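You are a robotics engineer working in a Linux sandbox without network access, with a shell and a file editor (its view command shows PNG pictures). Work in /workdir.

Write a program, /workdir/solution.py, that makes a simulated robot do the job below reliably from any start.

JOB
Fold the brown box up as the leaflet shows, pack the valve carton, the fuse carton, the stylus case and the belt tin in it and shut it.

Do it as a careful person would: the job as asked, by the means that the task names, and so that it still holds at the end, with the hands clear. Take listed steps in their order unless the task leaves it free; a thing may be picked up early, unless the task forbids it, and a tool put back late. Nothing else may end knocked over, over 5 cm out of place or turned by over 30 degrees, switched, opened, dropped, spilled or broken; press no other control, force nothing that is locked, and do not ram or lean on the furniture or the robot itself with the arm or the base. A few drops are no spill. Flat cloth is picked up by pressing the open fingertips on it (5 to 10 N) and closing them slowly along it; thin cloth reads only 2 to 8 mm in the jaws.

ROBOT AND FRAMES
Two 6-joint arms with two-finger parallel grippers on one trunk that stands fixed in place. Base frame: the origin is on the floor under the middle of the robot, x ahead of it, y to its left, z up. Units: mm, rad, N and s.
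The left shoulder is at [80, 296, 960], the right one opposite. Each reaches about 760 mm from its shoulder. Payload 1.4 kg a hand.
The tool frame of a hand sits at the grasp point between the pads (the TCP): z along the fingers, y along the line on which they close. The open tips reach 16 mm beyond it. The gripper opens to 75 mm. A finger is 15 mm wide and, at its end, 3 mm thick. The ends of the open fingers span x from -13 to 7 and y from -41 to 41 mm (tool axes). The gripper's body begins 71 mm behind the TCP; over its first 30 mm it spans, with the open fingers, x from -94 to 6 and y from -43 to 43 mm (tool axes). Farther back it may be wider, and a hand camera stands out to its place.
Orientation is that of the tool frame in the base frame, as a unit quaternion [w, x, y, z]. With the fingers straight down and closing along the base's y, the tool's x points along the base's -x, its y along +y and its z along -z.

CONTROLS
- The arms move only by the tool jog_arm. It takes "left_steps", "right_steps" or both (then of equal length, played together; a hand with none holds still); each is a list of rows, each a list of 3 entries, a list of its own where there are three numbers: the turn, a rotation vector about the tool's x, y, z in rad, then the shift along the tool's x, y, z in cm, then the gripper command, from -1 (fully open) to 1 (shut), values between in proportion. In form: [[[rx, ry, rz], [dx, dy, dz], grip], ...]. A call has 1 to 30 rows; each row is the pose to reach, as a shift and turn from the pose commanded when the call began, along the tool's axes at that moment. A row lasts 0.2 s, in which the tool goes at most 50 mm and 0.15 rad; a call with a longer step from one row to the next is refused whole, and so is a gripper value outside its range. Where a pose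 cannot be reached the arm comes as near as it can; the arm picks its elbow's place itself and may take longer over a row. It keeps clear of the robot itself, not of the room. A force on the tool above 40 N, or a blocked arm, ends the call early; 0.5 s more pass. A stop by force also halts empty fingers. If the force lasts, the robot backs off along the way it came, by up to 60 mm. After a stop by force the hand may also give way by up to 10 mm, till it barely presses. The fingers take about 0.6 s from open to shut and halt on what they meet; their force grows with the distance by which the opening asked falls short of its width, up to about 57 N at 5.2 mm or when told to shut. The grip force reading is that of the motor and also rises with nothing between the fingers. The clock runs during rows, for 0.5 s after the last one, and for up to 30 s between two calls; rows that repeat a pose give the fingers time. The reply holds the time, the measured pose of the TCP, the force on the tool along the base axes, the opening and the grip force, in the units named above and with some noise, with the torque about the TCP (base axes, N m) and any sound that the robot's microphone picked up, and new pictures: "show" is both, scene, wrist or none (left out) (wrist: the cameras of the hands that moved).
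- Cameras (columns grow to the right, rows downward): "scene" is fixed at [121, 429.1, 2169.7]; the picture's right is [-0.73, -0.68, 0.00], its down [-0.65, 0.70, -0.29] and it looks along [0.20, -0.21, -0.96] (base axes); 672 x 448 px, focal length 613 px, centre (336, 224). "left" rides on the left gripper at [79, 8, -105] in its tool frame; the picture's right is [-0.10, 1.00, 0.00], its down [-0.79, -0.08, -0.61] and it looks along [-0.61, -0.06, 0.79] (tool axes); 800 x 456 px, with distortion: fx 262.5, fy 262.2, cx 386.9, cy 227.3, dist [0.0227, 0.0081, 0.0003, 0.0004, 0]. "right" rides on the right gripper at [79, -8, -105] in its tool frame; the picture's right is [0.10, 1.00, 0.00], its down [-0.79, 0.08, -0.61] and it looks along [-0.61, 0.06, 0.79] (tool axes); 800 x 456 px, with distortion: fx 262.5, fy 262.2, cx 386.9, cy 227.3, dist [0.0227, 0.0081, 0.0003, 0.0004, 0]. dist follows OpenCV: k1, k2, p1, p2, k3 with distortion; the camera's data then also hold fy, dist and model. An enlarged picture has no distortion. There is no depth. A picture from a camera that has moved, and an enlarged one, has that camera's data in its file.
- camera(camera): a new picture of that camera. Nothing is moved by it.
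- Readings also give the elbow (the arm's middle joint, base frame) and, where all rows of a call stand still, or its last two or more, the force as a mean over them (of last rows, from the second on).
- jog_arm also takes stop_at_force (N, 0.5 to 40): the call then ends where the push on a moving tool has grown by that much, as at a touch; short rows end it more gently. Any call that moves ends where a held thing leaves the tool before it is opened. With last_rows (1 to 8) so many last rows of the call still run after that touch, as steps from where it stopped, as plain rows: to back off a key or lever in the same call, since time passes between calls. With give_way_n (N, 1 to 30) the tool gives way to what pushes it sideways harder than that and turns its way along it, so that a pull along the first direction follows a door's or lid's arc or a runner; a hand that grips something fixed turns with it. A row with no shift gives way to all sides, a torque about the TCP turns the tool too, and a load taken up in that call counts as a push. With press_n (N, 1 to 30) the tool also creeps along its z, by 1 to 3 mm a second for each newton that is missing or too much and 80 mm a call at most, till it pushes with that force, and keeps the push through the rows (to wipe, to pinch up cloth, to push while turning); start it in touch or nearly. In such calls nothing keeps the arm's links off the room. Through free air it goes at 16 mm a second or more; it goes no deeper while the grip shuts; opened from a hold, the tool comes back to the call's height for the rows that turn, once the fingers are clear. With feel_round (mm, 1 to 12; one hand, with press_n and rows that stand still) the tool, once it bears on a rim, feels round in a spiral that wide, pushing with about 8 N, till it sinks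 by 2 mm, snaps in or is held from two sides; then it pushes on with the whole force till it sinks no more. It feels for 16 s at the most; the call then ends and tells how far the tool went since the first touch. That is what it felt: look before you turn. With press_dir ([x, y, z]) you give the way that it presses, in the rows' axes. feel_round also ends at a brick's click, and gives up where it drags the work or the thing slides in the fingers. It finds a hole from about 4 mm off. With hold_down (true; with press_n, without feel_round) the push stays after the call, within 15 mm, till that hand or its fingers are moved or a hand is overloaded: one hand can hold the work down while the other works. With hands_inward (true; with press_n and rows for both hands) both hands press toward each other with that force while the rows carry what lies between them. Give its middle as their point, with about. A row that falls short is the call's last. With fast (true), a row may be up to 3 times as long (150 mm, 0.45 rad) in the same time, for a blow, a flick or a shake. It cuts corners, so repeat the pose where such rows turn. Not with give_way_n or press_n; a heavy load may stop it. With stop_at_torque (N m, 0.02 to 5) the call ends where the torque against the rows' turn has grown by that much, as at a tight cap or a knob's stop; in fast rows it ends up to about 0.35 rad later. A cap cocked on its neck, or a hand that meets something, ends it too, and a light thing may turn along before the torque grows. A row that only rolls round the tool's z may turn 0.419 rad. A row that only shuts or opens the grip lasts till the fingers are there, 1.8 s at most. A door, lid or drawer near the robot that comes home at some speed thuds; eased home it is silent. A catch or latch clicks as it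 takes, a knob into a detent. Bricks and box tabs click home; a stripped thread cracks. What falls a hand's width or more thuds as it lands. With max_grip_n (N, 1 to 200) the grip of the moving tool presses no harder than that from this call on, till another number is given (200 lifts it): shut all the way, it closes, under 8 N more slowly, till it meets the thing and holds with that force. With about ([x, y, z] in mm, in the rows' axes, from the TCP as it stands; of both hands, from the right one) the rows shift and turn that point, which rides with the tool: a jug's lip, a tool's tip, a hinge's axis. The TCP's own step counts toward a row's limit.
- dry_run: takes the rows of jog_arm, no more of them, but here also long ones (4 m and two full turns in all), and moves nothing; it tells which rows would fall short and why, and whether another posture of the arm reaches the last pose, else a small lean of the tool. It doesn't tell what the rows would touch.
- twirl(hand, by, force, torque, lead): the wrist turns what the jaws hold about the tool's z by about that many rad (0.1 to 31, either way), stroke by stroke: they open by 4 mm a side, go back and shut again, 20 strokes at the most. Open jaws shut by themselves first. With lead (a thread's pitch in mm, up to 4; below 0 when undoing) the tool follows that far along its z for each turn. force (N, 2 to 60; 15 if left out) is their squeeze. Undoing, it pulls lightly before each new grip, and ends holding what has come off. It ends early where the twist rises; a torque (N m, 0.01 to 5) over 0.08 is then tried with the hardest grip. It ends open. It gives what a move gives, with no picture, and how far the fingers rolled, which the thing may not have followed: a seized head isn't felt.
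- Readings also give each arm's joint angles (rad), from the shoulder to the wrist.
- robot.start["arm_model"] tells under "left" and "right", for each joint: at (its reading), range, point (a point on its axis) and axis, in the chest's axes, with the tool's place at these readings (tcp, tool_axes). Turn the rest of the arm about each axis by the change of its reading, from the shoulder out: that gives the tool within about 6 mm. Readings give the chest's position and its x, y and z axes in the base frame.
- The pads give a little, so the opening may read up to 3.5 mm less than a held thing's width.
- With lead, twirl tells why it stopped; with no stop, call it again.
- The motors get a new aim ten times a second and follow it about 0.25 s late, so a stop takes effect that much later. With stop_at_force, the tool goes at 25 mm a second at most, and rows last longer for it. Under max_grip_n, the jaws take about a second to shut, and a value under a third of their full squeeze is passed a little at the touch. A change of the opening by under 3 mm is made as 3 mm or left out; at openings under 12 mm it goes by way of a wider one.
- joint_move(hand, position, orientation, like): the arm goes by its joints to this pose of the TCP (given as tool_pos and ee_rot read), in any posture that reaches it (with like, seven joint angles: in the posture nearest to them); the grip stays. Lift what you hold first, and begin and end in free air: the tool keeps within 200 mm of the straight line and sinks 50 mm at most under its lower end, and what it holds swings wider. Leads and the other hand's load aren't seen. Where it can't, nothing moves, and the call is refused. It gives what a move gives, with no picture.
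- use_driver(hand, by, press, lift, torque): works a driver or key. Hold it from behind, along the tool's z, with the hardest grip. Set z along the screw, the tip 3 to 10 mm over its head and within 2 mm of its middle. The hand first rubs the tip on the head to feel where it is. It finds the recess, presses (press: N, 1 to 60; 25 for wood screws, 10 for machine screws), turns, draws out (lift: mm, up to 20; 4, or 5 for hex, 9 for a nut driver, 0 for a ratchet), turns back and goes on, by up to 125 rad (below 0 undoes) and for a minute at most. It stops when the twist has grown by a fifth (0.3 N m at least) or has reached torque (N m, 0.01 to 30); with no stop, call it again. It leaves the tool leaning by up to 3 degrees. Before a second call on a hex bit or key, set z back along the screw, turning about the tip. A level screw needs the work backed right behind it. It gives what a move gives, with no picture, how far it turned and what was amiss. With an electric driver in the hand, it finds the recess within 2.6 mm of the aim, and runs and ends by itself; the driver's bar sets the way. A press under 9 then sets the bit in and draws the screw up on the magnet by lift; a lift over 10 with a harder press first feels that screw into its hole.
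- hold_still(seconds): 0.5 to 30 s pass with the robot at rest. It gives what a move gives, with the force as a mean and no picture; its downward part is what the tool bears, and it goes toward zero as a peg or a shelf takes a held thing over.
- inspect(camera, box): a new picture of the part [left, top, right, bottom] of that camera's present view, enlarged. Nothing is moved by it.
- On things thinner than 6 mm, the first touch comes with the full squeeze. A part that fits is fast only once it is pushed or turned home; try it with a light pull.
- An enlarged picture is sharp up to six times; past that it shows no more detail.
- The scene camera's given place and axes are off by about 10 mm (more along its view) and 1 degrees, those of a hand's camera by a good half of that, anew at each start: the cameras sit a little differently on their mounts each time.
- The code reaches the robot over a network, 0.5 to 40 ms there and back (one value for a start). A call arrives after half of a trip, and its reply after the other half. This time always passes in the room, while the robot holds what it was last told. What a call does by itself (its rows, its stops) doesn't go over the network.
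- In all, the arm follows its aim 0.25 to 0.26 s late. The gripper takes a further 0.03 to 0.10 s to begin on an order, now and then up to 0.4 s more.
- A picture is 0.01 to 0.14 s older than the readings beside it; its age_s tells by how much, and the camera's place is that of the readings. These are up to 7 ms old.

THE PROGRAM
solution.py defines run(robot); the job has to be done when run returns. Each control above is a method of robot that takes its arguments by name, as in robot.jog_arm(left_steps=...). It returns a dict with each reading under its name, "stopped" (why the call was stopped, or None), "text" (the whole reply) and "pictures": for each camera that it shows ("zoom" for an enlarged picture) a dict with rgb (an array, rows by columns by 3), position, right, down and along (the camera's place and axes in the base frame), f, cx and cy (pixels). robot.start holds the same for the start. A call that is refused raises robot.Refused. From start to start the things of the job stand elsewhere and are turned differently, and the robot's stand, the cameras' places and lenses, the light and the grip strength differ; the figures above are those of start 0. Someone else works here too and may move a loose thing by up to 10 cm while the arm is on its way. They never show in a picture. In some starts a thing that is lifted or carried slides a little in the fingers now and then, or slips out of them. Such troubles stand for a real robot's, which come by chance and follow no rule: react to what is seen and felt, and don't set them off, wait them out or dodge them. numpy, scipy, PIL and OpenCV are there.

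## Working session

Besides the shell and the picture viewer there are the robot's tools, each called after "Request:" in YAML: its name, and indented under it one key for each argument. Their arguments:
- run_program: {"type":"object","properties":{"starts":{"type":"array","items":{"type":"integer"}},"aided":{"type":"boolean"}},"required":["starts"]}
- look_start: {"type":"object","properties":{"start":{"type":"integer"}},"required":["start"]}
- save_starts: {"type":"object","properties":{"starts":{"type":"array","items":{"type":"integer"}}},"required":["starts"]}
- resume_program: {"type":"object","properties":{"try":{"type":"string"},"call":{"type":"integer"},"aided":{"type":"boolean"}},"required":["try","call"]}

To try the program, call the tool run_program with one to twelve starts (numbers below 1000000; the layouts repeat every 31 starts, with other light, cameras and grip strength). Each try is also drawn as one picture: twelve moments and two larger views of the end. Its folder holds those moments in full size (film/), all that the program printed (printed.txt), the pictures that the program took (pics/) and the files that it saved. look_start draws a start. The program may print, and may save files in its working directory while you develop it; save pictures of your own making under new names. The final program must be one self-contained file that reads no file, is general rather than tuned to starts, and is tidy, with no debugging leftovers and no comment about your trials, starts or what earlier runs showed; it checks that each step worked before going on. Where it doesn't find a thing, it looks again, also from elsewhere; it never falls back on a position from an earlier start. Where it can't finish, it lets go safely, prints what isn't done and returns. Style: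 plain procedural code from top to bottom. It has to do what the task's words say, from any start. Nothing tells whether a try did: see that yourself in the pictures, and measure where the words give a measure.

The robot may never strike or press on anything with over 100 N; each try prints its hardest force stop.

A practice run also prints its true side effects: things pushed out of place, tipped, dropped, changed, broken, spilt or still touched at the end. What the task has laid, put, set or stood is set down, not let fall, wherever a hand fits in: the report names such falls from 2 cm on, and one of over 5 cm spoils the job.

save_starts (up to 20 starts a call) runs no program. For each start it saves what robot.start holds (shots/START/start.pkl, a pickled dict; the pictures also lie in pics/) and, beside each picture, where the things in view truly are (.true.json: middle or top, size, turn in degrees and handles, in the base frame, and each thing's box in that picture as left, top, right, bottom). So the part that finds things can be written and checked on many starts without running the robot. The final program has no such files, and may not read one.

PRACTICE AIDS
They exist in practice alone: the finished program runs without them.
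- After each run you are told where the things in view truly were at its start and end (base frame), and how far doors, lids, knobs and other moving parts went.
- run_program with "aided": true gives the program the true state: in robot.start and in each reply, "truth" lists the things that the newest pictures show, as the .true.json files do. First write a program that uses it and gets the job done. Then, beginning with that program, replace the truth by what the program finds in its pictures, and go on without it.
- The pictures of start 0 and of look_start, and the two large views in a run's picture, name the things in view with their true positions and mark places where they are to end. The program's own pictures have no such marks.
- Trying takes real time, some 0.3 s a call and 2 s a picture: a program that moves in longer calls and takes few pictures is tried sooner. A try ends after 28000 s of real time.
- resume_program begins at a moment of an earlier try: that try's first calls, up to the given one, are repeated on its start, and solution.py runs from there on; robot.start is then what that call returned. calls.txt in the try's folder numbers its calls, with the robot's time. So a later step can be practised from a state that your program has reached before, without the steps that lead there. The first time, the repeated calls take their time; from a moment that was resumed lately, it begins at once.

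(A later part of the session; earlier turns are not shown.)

Request:
run_program:
  starts: [2]
  aided: true

```text
start 2: the program crashed; ended at 57 s after 29 calls; force stops 0; side effects: none; picture: runs/020_start2/film.png
truly, at the start (base frame, mm): brown box middle [432.0, 160.0, 741.0], turned 8.0 degrees; valve carton middle [302.0, -117.0, 762.0], turned -84.0 degrees; brown box inside top [432.0, 162.0, 743.0], turned 8.0 degrees; fuse carton middle [371.0, -142.0, 762.0], turned -99.0 degrees; stylus case middle [442.0, -107.0, 760.0], turned -78.0 degrees; belt tin middle [516.0, -137.0, 759.0], turned -90.0 degrees; brown box left side middle [313.0, 143.0, 741.0], turned to 0.0 degrees (shut 90.0, open 0.0); brown box left front ear middle [327.0, 49.0, 741.0], turned to -0.0 degrees (shut 90.0, open 0.0); brown box left back ear middle [300.0, 235.0, 741.0], turned to 0.0 degrees (shut 90.0, open 0.0); brown box front wall middle [446.0, 68.0, 741.0], turned to -0.0 degrees (shut 90.0, open 0.0); brown box wall top middle [449.0, 40.0, 741.0], turned to -0.0 degrees (shut 90.0, open 0.0); brown box back wall middle [419.0, 252.0, 741.0], turned to -0.0 degrees (shut 90.0, open 0.0); brown box inner wall middle [453.0, 14.0, 741.0], turned to -0.0 degrees (shut 90.0, open 0.0); brown box left lid wing middle [298.0, 327.0, 741.0], turned to 0.0 degrees (shut 90.0, open 0.0); putty tin middle [520.0, -375.0, 757.0], turned -100.0 degrees; brown box lid middle [407.0, 339.0, 741.0], turned to -0.0 degrees (shut 90.0, open 0.0)
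truly, at the end (base frame, mm): brown box middle [445.0, 154.0, 742.0], turned 8.0 degrees; valve carton middle [302.0, -117.0, 762.0], turned -84.0 degrees; brown box inside top [444.0, 156.0, 743.0], turned 8.0 degrees; fuse carton middle [371.0, -142.0, 762.0], turned -99.0 degrees; stylus case middle [442.0, -107.0, 760.0], turned -78.0 degrees; belt tin middle [516.0, -137.0, 759.0], turned -90.0 degrees; brown box left side middle [325.0, 138.0, 742.0], turned to -0.1 degrees (shut 90.0, open 0.0); brown box left back ear middle [313.0, 230.0, 742.0], turned to 0.4 degrees (shut 90.0, open 0.0); brown box left front ear middle [338.0, 44.0, 742.0], turned to 0.4 degrees (shut 90.0, open 0.0); brown box left lid wing middle [311.0, 322.0, 742.0], turned to 0.2 degrees (shut 90.0, open 0.0); brown box back wall middle [432.0, 247.0, 742.0], turned to -0.0 degrees (shut 90.0, open 0.0); brown box front wall middle [457.0, 62.0, 742.0], turned to 0.5 degrees (shut 90.0, open 0.0); brown box lid middle [420.0, 334.0, 742.0], turned to -0.0 degrees (shut 90.0, open 0.0); brown box wall top middle [461.0, 35.0, 742.0], turned to -0.0 degrees (shut 90.0, open 0.0); brown box inner wall middle [465.0, 8.0, 742.0], turned to -0.0 degrees (shut 90.0, open 0.0); brown box lid flap middle [409.0, 416.0, 742.0], turned to 1.0 degrees (shut 90.0, open 0.0)
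truly, parts that move: brown box left side turns from 90 (shut) to 0 (open) degrees: 0 at the start, -0.1 to 0.3 on the way, -0.1 at the end; brown box left front ear turns from 90 (shut) to 0 (open) degrees: -0 at the start, -0 to 0.4 on the way, 0.4 at the end; brown box left back ear turns from 90 (shut) to 0 (open) degrees: 0 at the start, 0 to 0.4 on the way, 0.4 at the end; brown box front wall turns from 90 (shut) to 0 (open) degrees: -0 at the start, -0 to 0.5 on the way, 0.5 at the end; brown box wall top turns from 90 (shut) to 0 (open) degrees: -0 at the start, -0 to -0 on the way, -0 at the end; brown box back wall turns from 90 (shut) to 0 (open) degrees: -0 at the start, -0.5 to 0.1 on the way, -0 at the end; brown box inner wall turns from 90 (shut) to 0 (open) degrees: -0 at the start, -0 to -0 on the way, -0 at the end; brown box left lid wing turns from 90 (shut) to 0 (open) degrees: 0 at the start, 0 to 0.7 on the way, 0.2 at the end
FL land 29.0 0.3
#5 pinch L d[-0.9  0.  -0.2] F[-2  1 12] g64.4/3  box433,158,742,y8,t0
   [24.2 -0.1]
#6 tilt L d[ -0.9 -17.   -1.2] F[ 2 -1 14] g40.3/0 FL1 box433,155,742,y8,t0
   [18.6  0.4]
#7 open L d[-2.2  2.   0.8] F[ 1  0 -1] g75.1/0 FL1 box433,155,742,y8,t0
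LW land 24.3 2.3
#12 pinch L d[-2.4  0.3  0.2] F[-2  0 18] g66.6/8 LW1 FL1 box432,155,742,y8,t0
   [22.4  2.3]
#13 tilt L d[ 9.8  0.4 -2.1] F[-3 -1 16] g41.4/0 FL1 box435,154,742,y7,t0
   [10.9  0.8]
#14 open L d[-4.1  0.4  1.9] F[-5  2  1] g74.7/0 FL1 box435,154,742,y7,t0
LS land 18.4 2.2
#19 pinch L d[-1.5  1.  -0.1] F[-2  1 12] g67.3/8  box433,153,741,y7,t0
   [16.7  2. ]
#20 tilt L d[ 6.2  2.8 -2.3] F[-4  3 12] g47.7/0  box436,153,741,y8,t0
   [6.9 0.7]
#21 open L d[-2.3  0.5  1.2] F[-1  0 -1] g74.7/0  box436,153,741,y8,t0
#26 shut L d[-3.6  4.3 -7.8] F[ 0  0 -1] g0.0/36  box445,154,742,y8,t0
   r 38.7
#29 off L d[-0.1 -0.5  0.8] F[ 0 -3 -2] g30.0/0 FL1 box445,154,742,y8,t0
Traceback (most recent call last):
  File "solution.py", line 201, in run
    f=Flap('RS',[96.5,0],0,48,90);clutch(f,38);r=vface(f)
                                  ~~~~~~^^^^^^
  File "solution.py", line 179, in clutch
    travel(f.h,f.P(d0,30,g0,-2.5),gap=g0)
    ~~~~~~^^^^^^^^^^^^^^^^^^^^^^^^^^^^^^^
  File "solution.py", line 139, in travel
    go(**{h:[A1]+[inv(S.B)@fk(h,qa+(qb-qa)*k/n)@TIP for k in range(1,n+1)]+[T]},gap=gap,hold=1,opts={'max_grip_n':200})
    ~~^^^^^^^^^^^^^^^^^^^^^^^^^^^^^^^^^^^^^^^^^^^^^^^^^^^^^^^^^^^^^^^^^^^^^^^^^^^^^^^^^^^^^^^^^^^^^^^^^^^^^^^^^^^^^^^^^
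  File "solution.py", line 108, in go
    Ts=k[h] if isinstance(k[h],list) else [k[h]];S.aim[h]=Ts[-1];k[h]=tocmd(h,Ts,f.get(h))
                                                                      ~~~~~^^^^^^^^^^^^^^^
  File "solution.py", line 92, in tocmd
    if e<-.02:raise RuntimeError(f'ik short {h} {e:.2f} {T[:3,3]} {q}')
              ^^^^^^^^^^^^^^^^^^^^^^^^^^^^^^^^^^^^^^^^^^^^^^^^^^^^^^^^^
RuntimeError: ik short left -0.11 [ 91.7  10.2 103.6] [ 0.3  1.3  0.2  1.6  1.6 -1.1]
```

```bash
cd /workdir; ls; ls dev runs; wc -l dev/*.py
```

```text
__pycache__
dev
fit0.py
geo.py
mk.sh
pics
rect0.py
runs
shots
solution.py
start0
tools_truth.py
dev:
base.py
cal.pkl
cal1.py
cal2.py
cal_s2.py
crop.py
e1.py
e2.py
e3.py
e4.py
e5.py
e6.py
e7.py
e8.py
exp.py
flap.py
flatfit.py
grip_shape.py
kin.py
kin0.py
mont.py
ops.py
res.py
resume.py
stiff.py
x.py

runs:
003_start5
004_start2
005_start2
006_start2
007_start2
008_start2
009_start2
010_start2
011_start2
012_start2
013_start2
014_start2
015_start2
016_start2
017_start2
018_start2
019_start2
020_start2
   82 dev/base.py
   21 dev/cal1.py
   25 dev/cal2.py
    3 dev/cal_s2.py
    8 dev/crop.py
   16 dev/e1.py
   11 dev/e2.py
   19 dev/e3.py
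   21 dev/e4.py
    7 dev/e5.py
   32 dev/e6.py
    9 dev/e7.py
    8 dev/e8.py
   38 dev/exp.py
   37 dev/flap.py
   57 dev/flatfit.py
   17 dev/grip_shape.py
   41 dev/kin.py
   34 dev/kin0.py
    8 dev/mont.py
   71 dev/ops.py
    9 dev/res.py
    4 dev/resume.py
   20 dev/stiff.py
   82 dev/x.py
  680 total
```

```bash
cd /workdir; cat dev/kin.py; cat dev/x.py; cat dev/ops.py; cat dev/e8.py
```

```text
import numpy as np, pickle, time, cv2
from scipy.spatial.transform import Rotation as Rot
np.set_printoptions(precision=1,suppress=True,linewidth=200)
HANDS=('left','right');SIDE={'left':1,'right':-1}
def pose(R,p):
    T=np.eye(4);T[:3,:3]=R;T[:3,3]=p;return T
def inv(T): return pose(T[:3,:3].T,-T[:3,:3].T@T[:3,3])
def ap(T,P): return np.asarray(P,float)@T[:3,:3].T+T[:3,3]
def rotv(v): return cv2.Rodrigues(np.asarray(v,float))[0]
def logr(R): return Rot.from_matrix(R).as_rotvec()
def Rx(a): c,s=np.cos(a),np.sin(a);return np.array([[1,0,0],[0,c,-s],[0,s,c]])
def Ry(a): c,s=np.cos(a),np.sin(a);return np.array([[c,0,s],[0,1,0],[-s,0,c]])
def Rz(a): c,s=np.cos(a),np.sin(a);return np.array([[c,-s,0],[s,c,0],[0,0,1]])
rad=np.radians;deg=np.degrees
def rz(d): return Rz(rad(d))
def ry(d): return Ry(rad(d))
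def rx(d): return Rx(rad(d))
DOWN=np.diag([-1.,1,-1]);J=[0,1,3,4,5,6]
LO=np.array([-2.583,-1.536,.035,-1.536,.035,-2.059]);HI=np.array([3.019,2.059,3.054,1.536,3.107,2.059])
UP,FORE,BEND,LINK,HAND=263.9,252.2,.240,74.6,np.array([43.9,0,166.0])
TIP=pose(np.eye(3),[0,0,16])
def chain(h,q):
    s=SIDE[h];A=Rz(-s*q[0]);P0=np.array([60,300*s,960.4]);P1=P0+20*A[:,0]
    P2=P1+UP*(A@Ry(q[1]))[:,2];P3=P2+FORE*(A@Ry(q[1]+q[2]-BEND))[:,2]
    B=A@Ry(q[1]+q[2]+q[3]);P4=P3+LINK*B[:,2];R=B@Rx(-s*(q[4]-np.pi/2))@Rz(-s*q[5])
    return pose(R,P4+R@HAND),np.array([P0,P1,P2,P3,P4,P4]),np.array([[0,0,-s],A[:,1],A[:,1],A[:,1],-s*B[:,0],-s*R[:,2]])
def fk(h,q): return chain(h,q)[0]
def jac(h,q,p):
    _,pt,ax=chain(h,q);return np.r_[np.cross(ax,p-pt).T,ax.T]
def ik(h,T):
    """joint angles and the margin (rad) to the nearest limit; negative: out of reach"""
    s=SIDE[h];R=T[:3,:3];W=T[:3,3]-R@HAND-[60,300*s,960.4];az=np.arctan2(W[1],W[0]);A=Rz(az);z=A.T@R[:,2]
    pitch=np.arctan2(z[0],z[2])%(2*np.pi);tilt=-np.arcsin(np.clip(z[1],-1,1));X=(A@Ry(pitch)@Rx(tilt)).T@R[:,0]
    r=np.hypot(W[0],W[1])-20-LINK*np.sin(pitch);u=W[2]-LINK*np.cos(pitch)
    c=(r*r+u*u-UP**2-FORE**2)/(2*UP*FORE);e=np.arccos(np.clip(c,-1,1))
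    q1=np.arctan2(r,u)-np.arctan2(FORE*np.sin(e),UP+FORE*np.cos(e));q2=e+BEND
    q=np.array([-s*az,q1,q2,pitch-q1-q2,np.pi/2-s*tilt,-s*np.arctan2(X[1],X[0])])
    return q,min((q-LO).min(),(HI-q).min(),(1-c)*2-.06)
def tool(p,cam,lean=0,toward=0):
    """fingertip pose; cam: azimuth of the camera side; the hand leans by lean degrees toward that azimuth"""
    a=rad(toward);return pose(rotv(rad(lean)*np.array([-np.sin(a),np.cos(a),0]))@rz(cam-180)@DOWN,p)
class S: pass
KP=np.array([80,80,80,18,11,11.]);FRIC=rad([.15,.42,.42,.42,.3,.22])
def measured(r,h):
    w,x,y,z=r[h+'_ee_rot'];return pose(Rot.from_quat([x,y,z,w]).as_matrix(),r[h+'_tool_pos'])
def begin(robot,cmd=None):
    S.robot=robot;S.last=robot.start;S.log=[('start',{},robot.start)]
    S.cmd={h:measured(robot.start,h) for h in HANDS};S.grip={h:1-2*min(75,robot.start[h+'_finger_gap'])/75 for h in HANDS}
    S.truth={};note(robot.start);S.aim={};S.n0=0;S.scene=robot.start['pictures'].get('scene');setcal()
def note(r):
    for t in r.get('truth',[]): S.truth[t['name']]=t
def call(name,**k):
    r=getattr(S.robot,name)(**k);note(r)
    if 'left_tool_pos' in r:S.last=r
    S.log.append((name,{h:S.cmd[h].copy() for h in HANDS},r))
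    if r.get('stopped'):print('  stopped:',r['stopped'])
    for kk in r:
        if 'out of reach' in kk or 'sound' in kk or 'heard' in kk: print('  ',kk,r[kk])
    return r
def between(A,B,s): return pose(A[:3,:3]@rotv(s*logr(A[:3,:3].T@B[:3,:3])),A[:3,3]+s*(B[:3,3]-A[:3,3]))
def nsteps(A,B,v,w=.12): return max(1,int(np.ceil(max(np.linalg.norm(B[:3,3]-A[:3,3])/v,np.linalg.norm(logr(A[:3,:3].T@B[:3,:3]))/w))))
def gcmd(gap): return float(np.clip(1-2*gap/75,-1,1))
def save(): pickle.dump(S.log,open('log.pkl','wb'))
def move(v=35,hold=0,show=None,gap=None,opts={},**paths):
    rows={h:[] for h in paths};cur={h:S.cmd[h] for h in paths};N=max(len(p) for p in paths.values())
    if gap is not None and not isinstance(gap,dict): gap={h:gap for h in paths}
    for i in range(N):
        nxt={h:p[min(i,len(p)-1)] for h,p in paths.items()};n=max(nsteps(cur[h],nxt[h],v) for h in paths)
        for h in paths:
            if gap and h in gap: S.grip[h]=gcmd(gap[h][min(i,len(gap[h])-1)] if isinstance(gap[h],list) else gap[h])
            rows[h]+=[(between(cur[h],nxt[h],(k+1)/n),S.grip[h]) for k in range(n)]
        cur=nxt
    for h in paths: rows[h]+=rows[h][-1:]*hold
    n=len(rows[h])
    for a in range(0,n,30):
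        k=dict(opts)
        for h in paths:
            I=inv(S.cmd[h]);k[h+'_steps']=[[logr((I@T)[:3,:3]).tolist(),((I@T)[:3,3]/10).tolist(),g] for T,g in rows[h][a:a+30]]
            S.cmd[h]=rows[h][a:a+30][-1][0]
        if show and a+30>=n:k['show']=show
        r=call('jog_arm',**k)
        if any('out of reach' in kk for kk in r):save();raise RuntimeError('short')
        if r['stopped']:
            for h in paths:S.cmd[h]=measured(r,h)
            break
    return r
def qnow(h): return np.array(S.last[h+'_joint angles'])[J]
def tocmd(h,Ts,f=None):
    q=qnow(h)+S.dq[h];out=[]
    for T in Ts:
        q0=q;W=S.B@T;q,e=ik(h,W@inv(TIP))
        if e<-.02:raise RuntimeError(f'ik short {h} {e:.2f} {T[:3,3]} {q}')
        d=FRIC*np.clip((q-q0)/rad(.15),-1,1)
        if f is not None: d=d+jac(h,q,ap(W,f[3:6]) if len(f)>3 else W[:3,3])[:3].T@(S.B[:3,:3]@f[:3])/1000/KP
        out.append(fk(h,q-S.dq[h]+d))
    return out
def tipnow(h): return inv(S.B)@fk(h,qnow(h)+S.dq[h])@TIP
SH={'left side':'LS','right side':'RS','left front ear':'LF','left back ear':'LB','right front ear':'RF','right back ear':'RB','front wall':'FW','wall top':'WT','inner wall':'IW','back wall':'BW','lid':'LID','left lid wing':'LW','right lid wing':'RW','lid flap':'FL'}
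def ang(k):
    n=[a for a,b in SH.items() if b==k][0];v=[t['now'] for t in S.last['truth'] if t['name']=='brown box '+n];return v[0] if v else None
def state():
    T={t['name']:t for t in S.last.get('truth',[])}
    s=' '.join(f"{v}{T['brown box '+k]['now']:.0f}" for k,v in SH.items() if 'brown box '+k in T and abs(T['brown box '+k]['now'])>.5)
    b=T.get('brown box');return s+(f" box{b['centre'][0]:.0f},{b['centre'][1]:.0f},{b['centre'][2]:.0f},y{b['yaw']:.0f},t{b['tilt']}" if b else '')
def go(tag=None,f={},**k):
    for h in HANDS:
        if h in k:
            Ts=k[h] if isinstance(k[h],list) else [k[h]];S.aim[h]=Ts[-1];k[h]=tocmd(h,Ts,f.get(h))
    r=move(**k)
    if tag is not None:
        print(f"#{len(S.log)-1+S.n0}",tag,' '.join(f"{h[0].upper()} d{tipnow(h)[:3,3]-S.aim[h][:3,3]} F{np.round(S.B[:3,:3].T@r[h+'_contact_force']).astype(int)} g{r[h+'_finger_gap']}/{r[h+'_gripper_force']:.0f}" for h in HANDS if h in k),state())
    return r
def zoomat(P,half,cam='scene'):
    p=S.scene;d=(S.B@np.r_[P,1])[:3]-p['position'];z=d@p['along'];u=d@p['right']/z*p['f']+p['cx'];v=d@p['down']/z*p['f']+p['cy'];s=half/z*p['f']
    H,W=p['rgb'].shape[:2];w=s*1.5;u=np.clip(u,w,W-w);v=np.clip(v,s,H-s)
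    return call('inspect',camera=cam,box=[int(u-w),int(v-s),int(u+w),int(v+s)])
def resetbox():
    b=S.truth['brown box'];c=np.array(b['centre'][:2]);S.B=pose(rz(b['yaw']+.3),[c[0]-1,c[1]+1.9,740])
def setcal():
    S.dq={'left':rad([-1.38,1.05,-1.35,2.24,-1.02,2.19]),'right':rad([0.86,-0.22,1.08,-1.14,1.19,3.48])}
    S.B=pose(rz(8.6),[431,161.9,740])
Z=np.array([0,0,1.])
def azv(a): return np.array([np.cos(rad(a)),np.sin(rad(a)),0])
class Flap:
    def __init__(s,key,H,out,L,cam,h='left'):
        s.key=key;s.H=np.r_[H,0];s.out=out;s.u=azv(out);s.L=L;s.cam=cam;s.h=h
    def P(s,d,zi,g,phi):
        a=rad(phi);return tool(s.H+s.u*(-d+g/2*np.cos(a))+[0,0,zi+g/2*np.sin(a)],s.cam,phi,s.out+180)
    def G(s,th,r): return tool(s.H+[0,0,1.4]+r*(Z*np.sin(rad(th))+s.u*np.cos(rad(th))),s.cam,th-90,s.out+180)
    def go(s,tag,T,N=0,at=0,push=0,**k):
        y=np.sign(s.P(0,0,0,0)[:3,1]@s.u);return go(tag,f={s.h:np.r_[-N*Z-push*s.u,0,-y*at,0]},**{s.h:T},**k)
    def inner(s):
        T=tipnow(s.h);y=T[:3,1]*np.sign(T[:3,1]@s.u);i=T[:3,3]-y*S.last[s.h+'_finger_gap']/2-s.H;return -i@s.u,i[2]
def Bp(x,y,yaw): return pose(rz(yaw),[x,y,740])
def margin(h,Ts,B): return min(ik(h,B@T@inv(TIP)+0)[1] for T in Ts)
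def travel(h,T,z=110,gap=None):
    A=tipnow(h);A1=A.copy();A1[2,3]=max(z,A[2,3]);T1=T.copy();T1[2,3]=max(z,T[2,3])
    qa=ik(h,S.B@A1@inv(TIP))[0];qb=ik(h,S.B@T1@inv(TIP))[0];n=int(abs(qa-qb).max()/.3)+1
    go(**{h:[A1]+[inv(S.B)@fk(h,qa+(qb-qa)*k/n)@TIP for k in range(1,n+1)]+[T]},gap=gap,hold=1,opts={'max_grip_n':200})
def pinch(f,tilt=24,N=20):
    L=f.L;g0=min(75,L+27);d=g0-L-7
    travel(f.h,f.P(d,30,g0,-2.5),gap=g0)
    f.go(None,f.P(d,8,g0,-2.5),v=10,hold=2)
    f.go(None,f.P(d,3,g0,-2.5),N,v=3,hold=2);d,z=f.inner();z+=1
    f.go(None,f.P(d,z,L+d,-2.5),N,gap=0,v=1,hold=3,opts={'max_grip_n':11});d,_=f.inner()
    path=[]
    for phi in np.linspace(-2.5,tilt,9)[1:]:
        a=rad(phi+2.5);th=a+np.arcsin(d*np.sin(a)/L);g=d*np.cos(a)+L*np.cos(th-a);path.append(f.P(d,z,g,phi))
    f.go('tilt',path,N,v=5)
    f.go(None,f.P(20,z+12,75,tilt),gap=75,v=10,hold=1);resetbox()
def face(f,lam=20,t0=None):
    t0=t0 or ang(f.key) or 11;L=f.L;u=f.u;e=f.H+u*L*np.cos(rad(t0))+Z*L*np.sin(rad(t0))
    def O(p,g): return tool(p+g/2*(-u*np.cos(rad(lam))+Z*np.sin(rad(lam))),f.cam,-lam,f.out+180)
    a=e[2]/np.cos(rad(lam));tip=e-u*e[2]*np.tan(rad(lam));tip[2]=1
    f.go(None,O(tip+u*10+Z*20,55),gap=55,v=15,opts={'max_grip_n':200})
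    f.go(None,O(tip+u*8,55),v=5,hold=1)
    g1=a/np.tan(rad(t0+lam))+3
    f.go(None,O(tip,g1),gap=g1,v=4,hold=2);r=L-a-2
    f.go('shut',f.G(90-lam,r),gap=0,v=7,hold=3);return r
def carry(f,r,B,th=80):
    A=S.B;n=nsteps(A,B,25,.1);f.go(None,[f.G(th,r)]+[inv(A)@between(A,B,k/n)@f.G(th,r) for k in range(1,n+1)],v=20);S.B=B
def fold(f,B1=None,B2=None,top=140,lam=20):
    pinch(f);r=face(f,lam)
    if B1 is not None:carry(f,r,B1)
    for c in range(3):
        f.go('fold',[f.G(t,r) for t in np.linspace(80,top,6)],v=10,hold=1)
        f.go(None,[f.G(t,r) for t in np.linspace(top,78,6)],v=10)
    if B2 is not None:carry(f,r,B2)
    f.go(None,f.G(78,r),gap=30,hold=2)
    f.go('off',f.G(78,r+30),v=15);resetbox()
def check(f,B0,B1,lam=20,top=140):
    print(f.key,'pinch %.2f face %.2f fold %.2f'%(margin(f.h,[f.P(20,0,75,-3),f.P(10,0,55,24)],B0),margin(f.h,[f.G(90-lam,f.L),f.P(0,15,55,-lam),f.G(85,f.L+20)],B0),margin(f.h,[f.G(78,37),f.G(top,37),f.G(78,70)],B1)))
def land(f,d,g,N,z0=9,at=0):
    f.go(None,f.P(d,z0,g,-2.5),gap=g,v=8,hold=2)
    f.go(None,f.P(d,2,g,-2.5),2,v=2.5,hold=1)
    f.go(None,f.P(d,2,g,-2.5),N,at,v=6,hold=1);d,z=f.inner();return d,z+1
def clutch(f,tilt=32,N=15,n=5,show=None,push=2):
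    L=f.L;g0=min(75,L+34);d0=g0-L-5
    travel(f.h,f.P(d0,30,g0,-2.5),gap=g0)
    d,z=land(f,d0,g0,N,at=14);print(f.key,'land',round(d,1),round(z,1))
    d1=d0-5;f.go('pinch',f.P(d1,z,L+d1,-2.5),N,14,push,gap=L+d1,v=3,hold=2,show=show);print('  ',np.array(f.inner()))
    path=[];gs=[]
    for phi,d in zip(np.linspace(-2.5,tilt,n+1)[1:],np.linspace(d1,1,n+1)[1:]):
        a=rad(phi+2.5);th=a+np.arcsin(d*np.sin(a)/L);g=d*np.cos(a)+L*np.cos(th-a);path.append(f.P(d,z,g,phi));gs.append(g)
    f.go('tilt',path,N,25,push,gap=gs,v=45,show=show);print('  ',np.array(f.inner()))
    f.go('open',f.P(15,z+14,75,tilt),gap=75,v=20,hold=1);resetbox()
def vface(f,N=6):
    t0=ang(f.key) or 12;L=f.L;c=L*np.cos(rad(t0));a=L*np.sin(rad(t0));g0=c+16
    f.go(None,f.P(9,25,g0,-2.5),gap=g0,v=20)
    d,z=land(f,9,g0,N,z0=12);path=[];gs=[]
    for g in (c+4,c-4,c-14,c-22,14,9,5,0):
        th=max(rad(t0),np.arctan2(a,max(g-2,0)));e=f.H+f.u*L*np.cos(th)+Z*(L*np.sin(th)-a)
        path.append(tool(e-f.u*g/2,f.cam));gs.append(g)
    f.go('shut',path,N,gap=gs,v=8,hold=2);r=tipnow(f.h)[2,3]-1.4;print('   r',round(r,1));return r
def run(robot):
    begin(robot)
    try:
        f=Flap('FL',[0,246],90,40,180);clutch(f,36,N=15)
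        f=Flap('LW',[-92.2,195],180,41,90);clutch(f,30,N=20)
        f=Flap('LS',[-96.5,0],180,48,90);clutch(f,28,show='wrist');r=vface(f);carry(f,r,Bp(350,170,5),90);f.go(None,f.G(80,r),gap=30,hold=2);f.go('off',f.G(80,r+30),v=15);resetbox()
        f=Flap('RS',[96.5,0],0,48,90);clutch(f,38);r=vface(f)
    finally: save()
```

View /workdir/start0/pics/000_scene.png

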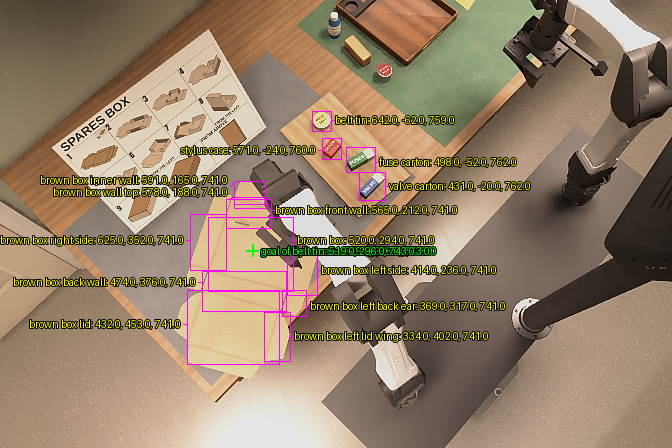

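```bash
cd /workdir; ls pics runs/020_start2 runs/020_start2/pics runs/018_start2 shots/2 shots/2/pics; cat runs/020_start2/printed.txt; cat shots/2/pics/000_scene.true.json | head -c 5000
```

```text
pics:
ff0.png
ff1.png
ff10.png
ff11.png
ff12.png
ff13.png
ff15.png
ff16.png
ff17.png
ff18.png
ff19.png
ff2.png
ff20.png
ff21.png
ff22.png
ff23.png
ff24.png
ff3.png
ff4.png
ff5.png
ff6.png
ff7.png
ff8.png
ff9.png
leaf.png
m.png
mont0.png
mont1.png
rect.png
rect_raw.png

runs/018_start2:
calls.txt
film
film.png
log.pkl
printed.txt
solution.py

runs/020_start2:
calls.txt
film
film.png
log.pkl
pics
printed.txt
solution.py

runs/020_start2/pics:
000_left.json
000_left.png
000_right.json
000_right.png
000_scene.json
000_scene.png
024_left.json
024_left.png
026_left.json
026_left.png

shots/2:
pics
start.pkl

shots/2/pics:
000_left.json
000_left.png
000_left.true.json
000_right.json
000_right.png
000_right.true.json
000_scene.json
000_scene.png
000_scene.true.json
FL land 29.0 0.3
#5 pinch L d[-0.9  0.  -0.2] F[-2  1 12] g64.4/3  box433,158,742,y8,t0
   [24.2 -0.1]
#6 tilt L d[ -0.9 -17.   -1.2] F[ 2 -1 14] g40.3/0 FL1 box433,155,742,y8,t0
   [18.6  0.4]
#7 open L d[-2.2  2.   0.8] F[ 1  0 -1] g75.1/0 FL1 box433,155,742,y8,t0
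LW land 24.3 2.3
#12 pinch L d[-2.4  0.3  0.2] F[-2  0 18] g66.6/8 LW1 FL1 box432,155,742,y8,t0
   [22.4  2.3]
#13 tilt L d[ 9.8  0.4 -2.1] F[-3 -1 16] g41.4/0 FL1 box435,154,742,y7,t0
   [10.9  0.8]
#14 open L d[-4.1  0.4  1.9] F[-5  2  1] g74.7/0 FL1 box435,154,742,y7,t0
LS land 18.4 2.2
#19 pinch L d[-1.5  1.  -0.1] F[-2  1 12] g67.3/8  box433,153,741,y7,t0
   [16.7  2. ]
#20 tilt L d[ 6.2  2.8 -2.3] F[-4  3 12] g47.7/0  box436,153,741,y8,t0
   [6.9 0.7]
#21 open L d[-2.3  0.5  1.2] F[-1  0 -1] g74.7/0  box436,153,741,y8,t0
#26 shut L d[-3.6  4.3 -7.8] F[ 0  0 -1] g0.0/36  box445,154,742,y8,t0
   r 38.7
#29 off L d[-0.1 -0.5  0.8] F[ 0 -3 -2] g30.0/0 FL1 box445,154,742,y8,t0
Traceback (most recent call last):
  File "solution.py", line 201, in run
    f=Flap('RS',[96.5,0],0,48,90);clutch(f,38);r=vface(f)
                                  ~~~~~~^^^^^^
  File "solution.py", line 179, in clutch
    travel(f.h,f.P(d0,30,g0,-2.5),gap=g0)
    ~~~~~~^^^^^^^^^^^^^^^^^^^^^^^^^^^^^^^
  File "solution.py", line 139, in travel
    go(**{h:[A1]+[inv(S.B)@fk(h,qa+(qb-qa)*k/n)@TIP for k in range(1,n+1)]+[T]},gap=gap,hold=1,opts={'max_grip_n':200})
    ~~^^^^^^^^^^^^^^^^^^^^^^^^^^^^^^^^^^^^^^^^^^^^^^^^^^^^^^^^^^^^^^^^^^^^^^^^^^^^^^^^^^^^^^^^^^^^^^^^^^^^^^^^^^^^^^^^^
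  File "solution.py", line 108, in go
    Ts=k[h] if isinstance(k[h],list) else [k[h]];S.aim[h]=Ts[-1];k[h]=tocmd(h,Ts,f.get(h))
                                                                      ~~~~~^^^^^^^^^^^^^^^
  File "solution.py", line 92, in tocmd
    if e<-.02:raise RuntimeError(f'ik short {h} {e:.2f} {T[:3,3]} {q}')
              ^^^^^^^^^^^^^^^^^^^^^^^^^^^^^^^^^^^^^^^^^^^^^^^^^^^^^^^^^
RuntimeError: ik short left -0.11 [ 91.7  10.2 103.6] [ 0.3  1.3  0.2  1.6  1.6 -1.1]
{"time_s": 0.0, "things": [{"name": "brown box", "centre": [432.0, 160.0, 741.0], "size": [193.0, 138.0, 3.0], "yaw": 8.0, "tilt": 0, "foot_top_z": [740.0, 743.0], "box": [196, 186, 264, 311]}, {"name": "valve carton", "centre": [302.0, -117.0, 762.0], "size": [68.0, 24.0, 24.0], "yaw": -84.0, "tilt": 0, "foot_top_z": [750.0, 774.0], "box": [352, 248, 391, 277]}, {"name": "brown box inside", "top": [432.0, 162.0, 743.0], "size": [166.0, 101.0], "yaw": 8.0}, {"name": "fuse carton", "centre": [371.0, -142.0, 762.0], "size": [68.0, 24.0, 24.0], "yaw": -99.0, "tilt": 0, "foot_top_z": [750.0, 774.0], "box": [352, 212, 391, 233]}, {"name": "stylus case", "centre": [442.0, -107.0, 760.0], "size": [42.0, 30.0, 20.0], "yaw": -78.0, "tilt": 0, "foot_top_z": [750.0, 770.0], "box": [327, 181, 354, 207]}, {"name": "belt tin", "centre": [516.0, -137.0, 759.0], "size": [47.0, 47.0, 19.0], "yaw": -90.0, "tilt": 0, "foot_top_z": [750.0, 769.0], "box": [330, 139, 355, 165]}, {"name": "brown box left side", "centre": [313.0, 143.0, 741.0], "moves": "turns", "axis": [-0.14, 0.99, 0.0], "pivot": [337.0, 146.0, 741.0], "now": 0.0, "shut_open": [90.0, 0.0], "box": [198, 277, 274, 331]}, {"name": "brown box left front ear", "centre": [327.0, 49.0, 741.0], "handles": [[339.0, 28.0, 741.0]], "moves": "turns", "axis":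 [-0.99, -0.14, 0.0], "pivot": [322.0, 78.0, 741.0], "now": -0.0, "shut_open": [90.0, 0.0], "box": [263, 263, 300, 299]}, {"name": "brown box left back ear", "centre": [300.0, 235.0, 741.0], "handles": [[307.0, 256.0, 741.0]], "moves": "turns", "axis": [0.99, 0.14, 0.0], "pivot": [303.0, 208.0, 741.0], "now": 0.0, "shut_open": [90.0, 0.0], "box": [171, 311, 206, 342]}, {"name": "brown box front wall", "centre": [446.0, 68.0, 741.0], "moves": "turns", "axis": [-0.99, -0.14, 0.0], "pivot": [442.0, 92.0, 741.0], "now": -0.0, "shut_open": [90.0, 0.0], "box": [219, 174, 288, 276]}, {"name": "brown box wall top", "centre": [449.0, 40.0, 741.0], "moves": "turns", "axis": [-0.99, -0.14, 0.0], "pivot": [449.0, 44.0, 741.0], "now": -0.0, "shut_open": [90.0, 0.0], "box": [243, 175, 289, 262]}, {"name": "brown box back wall", "centre": [419.0, 252.0, 741.0], "moves": "turns", "axis": [0.99, 0.14, 0.0], "pivot": [423.0, 228.0, 741.0], "now": -0.0, "shut_open": [90.0, 0.0], "box": [167, 309, 196, 323]}, {"name": "brown box inner wall", "centre": [453.0, 14.0, 741.0], "handles": [[455.0, -2.0, 741.0]], "moves": "turns", "axis": [-0.99, -0.14, 0.0], "pivot": [450.0, 37.0, 741.0], "now": -0.0, "shut_open": [90.0, 0.0], "box": [245, 165, 311, 261]}, {"name": "brown box left lid wing", "centre": [298.0, 327.0, 741.0], "handles": [[282.0, 336.0, 741.0]], "moves": "turns", "axis": [-0.14, 0.99, 0.0], "pivot": [316.0, 326.0, 741.0], "now": 0.0, "shut_open": [90.0, 0.0], "box": [152, 323, 170, 355]}, {"name": "putty tin", "centre": [520.0, -375.0, 757.0], "size": [40.0, 40.0, 34.0], "yaw": -100.0, "tilt": 0, "foot_top_z": [740.0, 774.0], "box": [447, 98, 471, 124]}, {"name": "brown box lid", "centre": [407.0, 339.0, 741.0], "moves": "turns", "axis": [0.99, 0.14, 0.0], "pivot": [416.0, 276.0, 741.0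], "now": -0.0, "shut_open": [90.0, 0.0], "box": [67, 241, 171, 331]}]}
```

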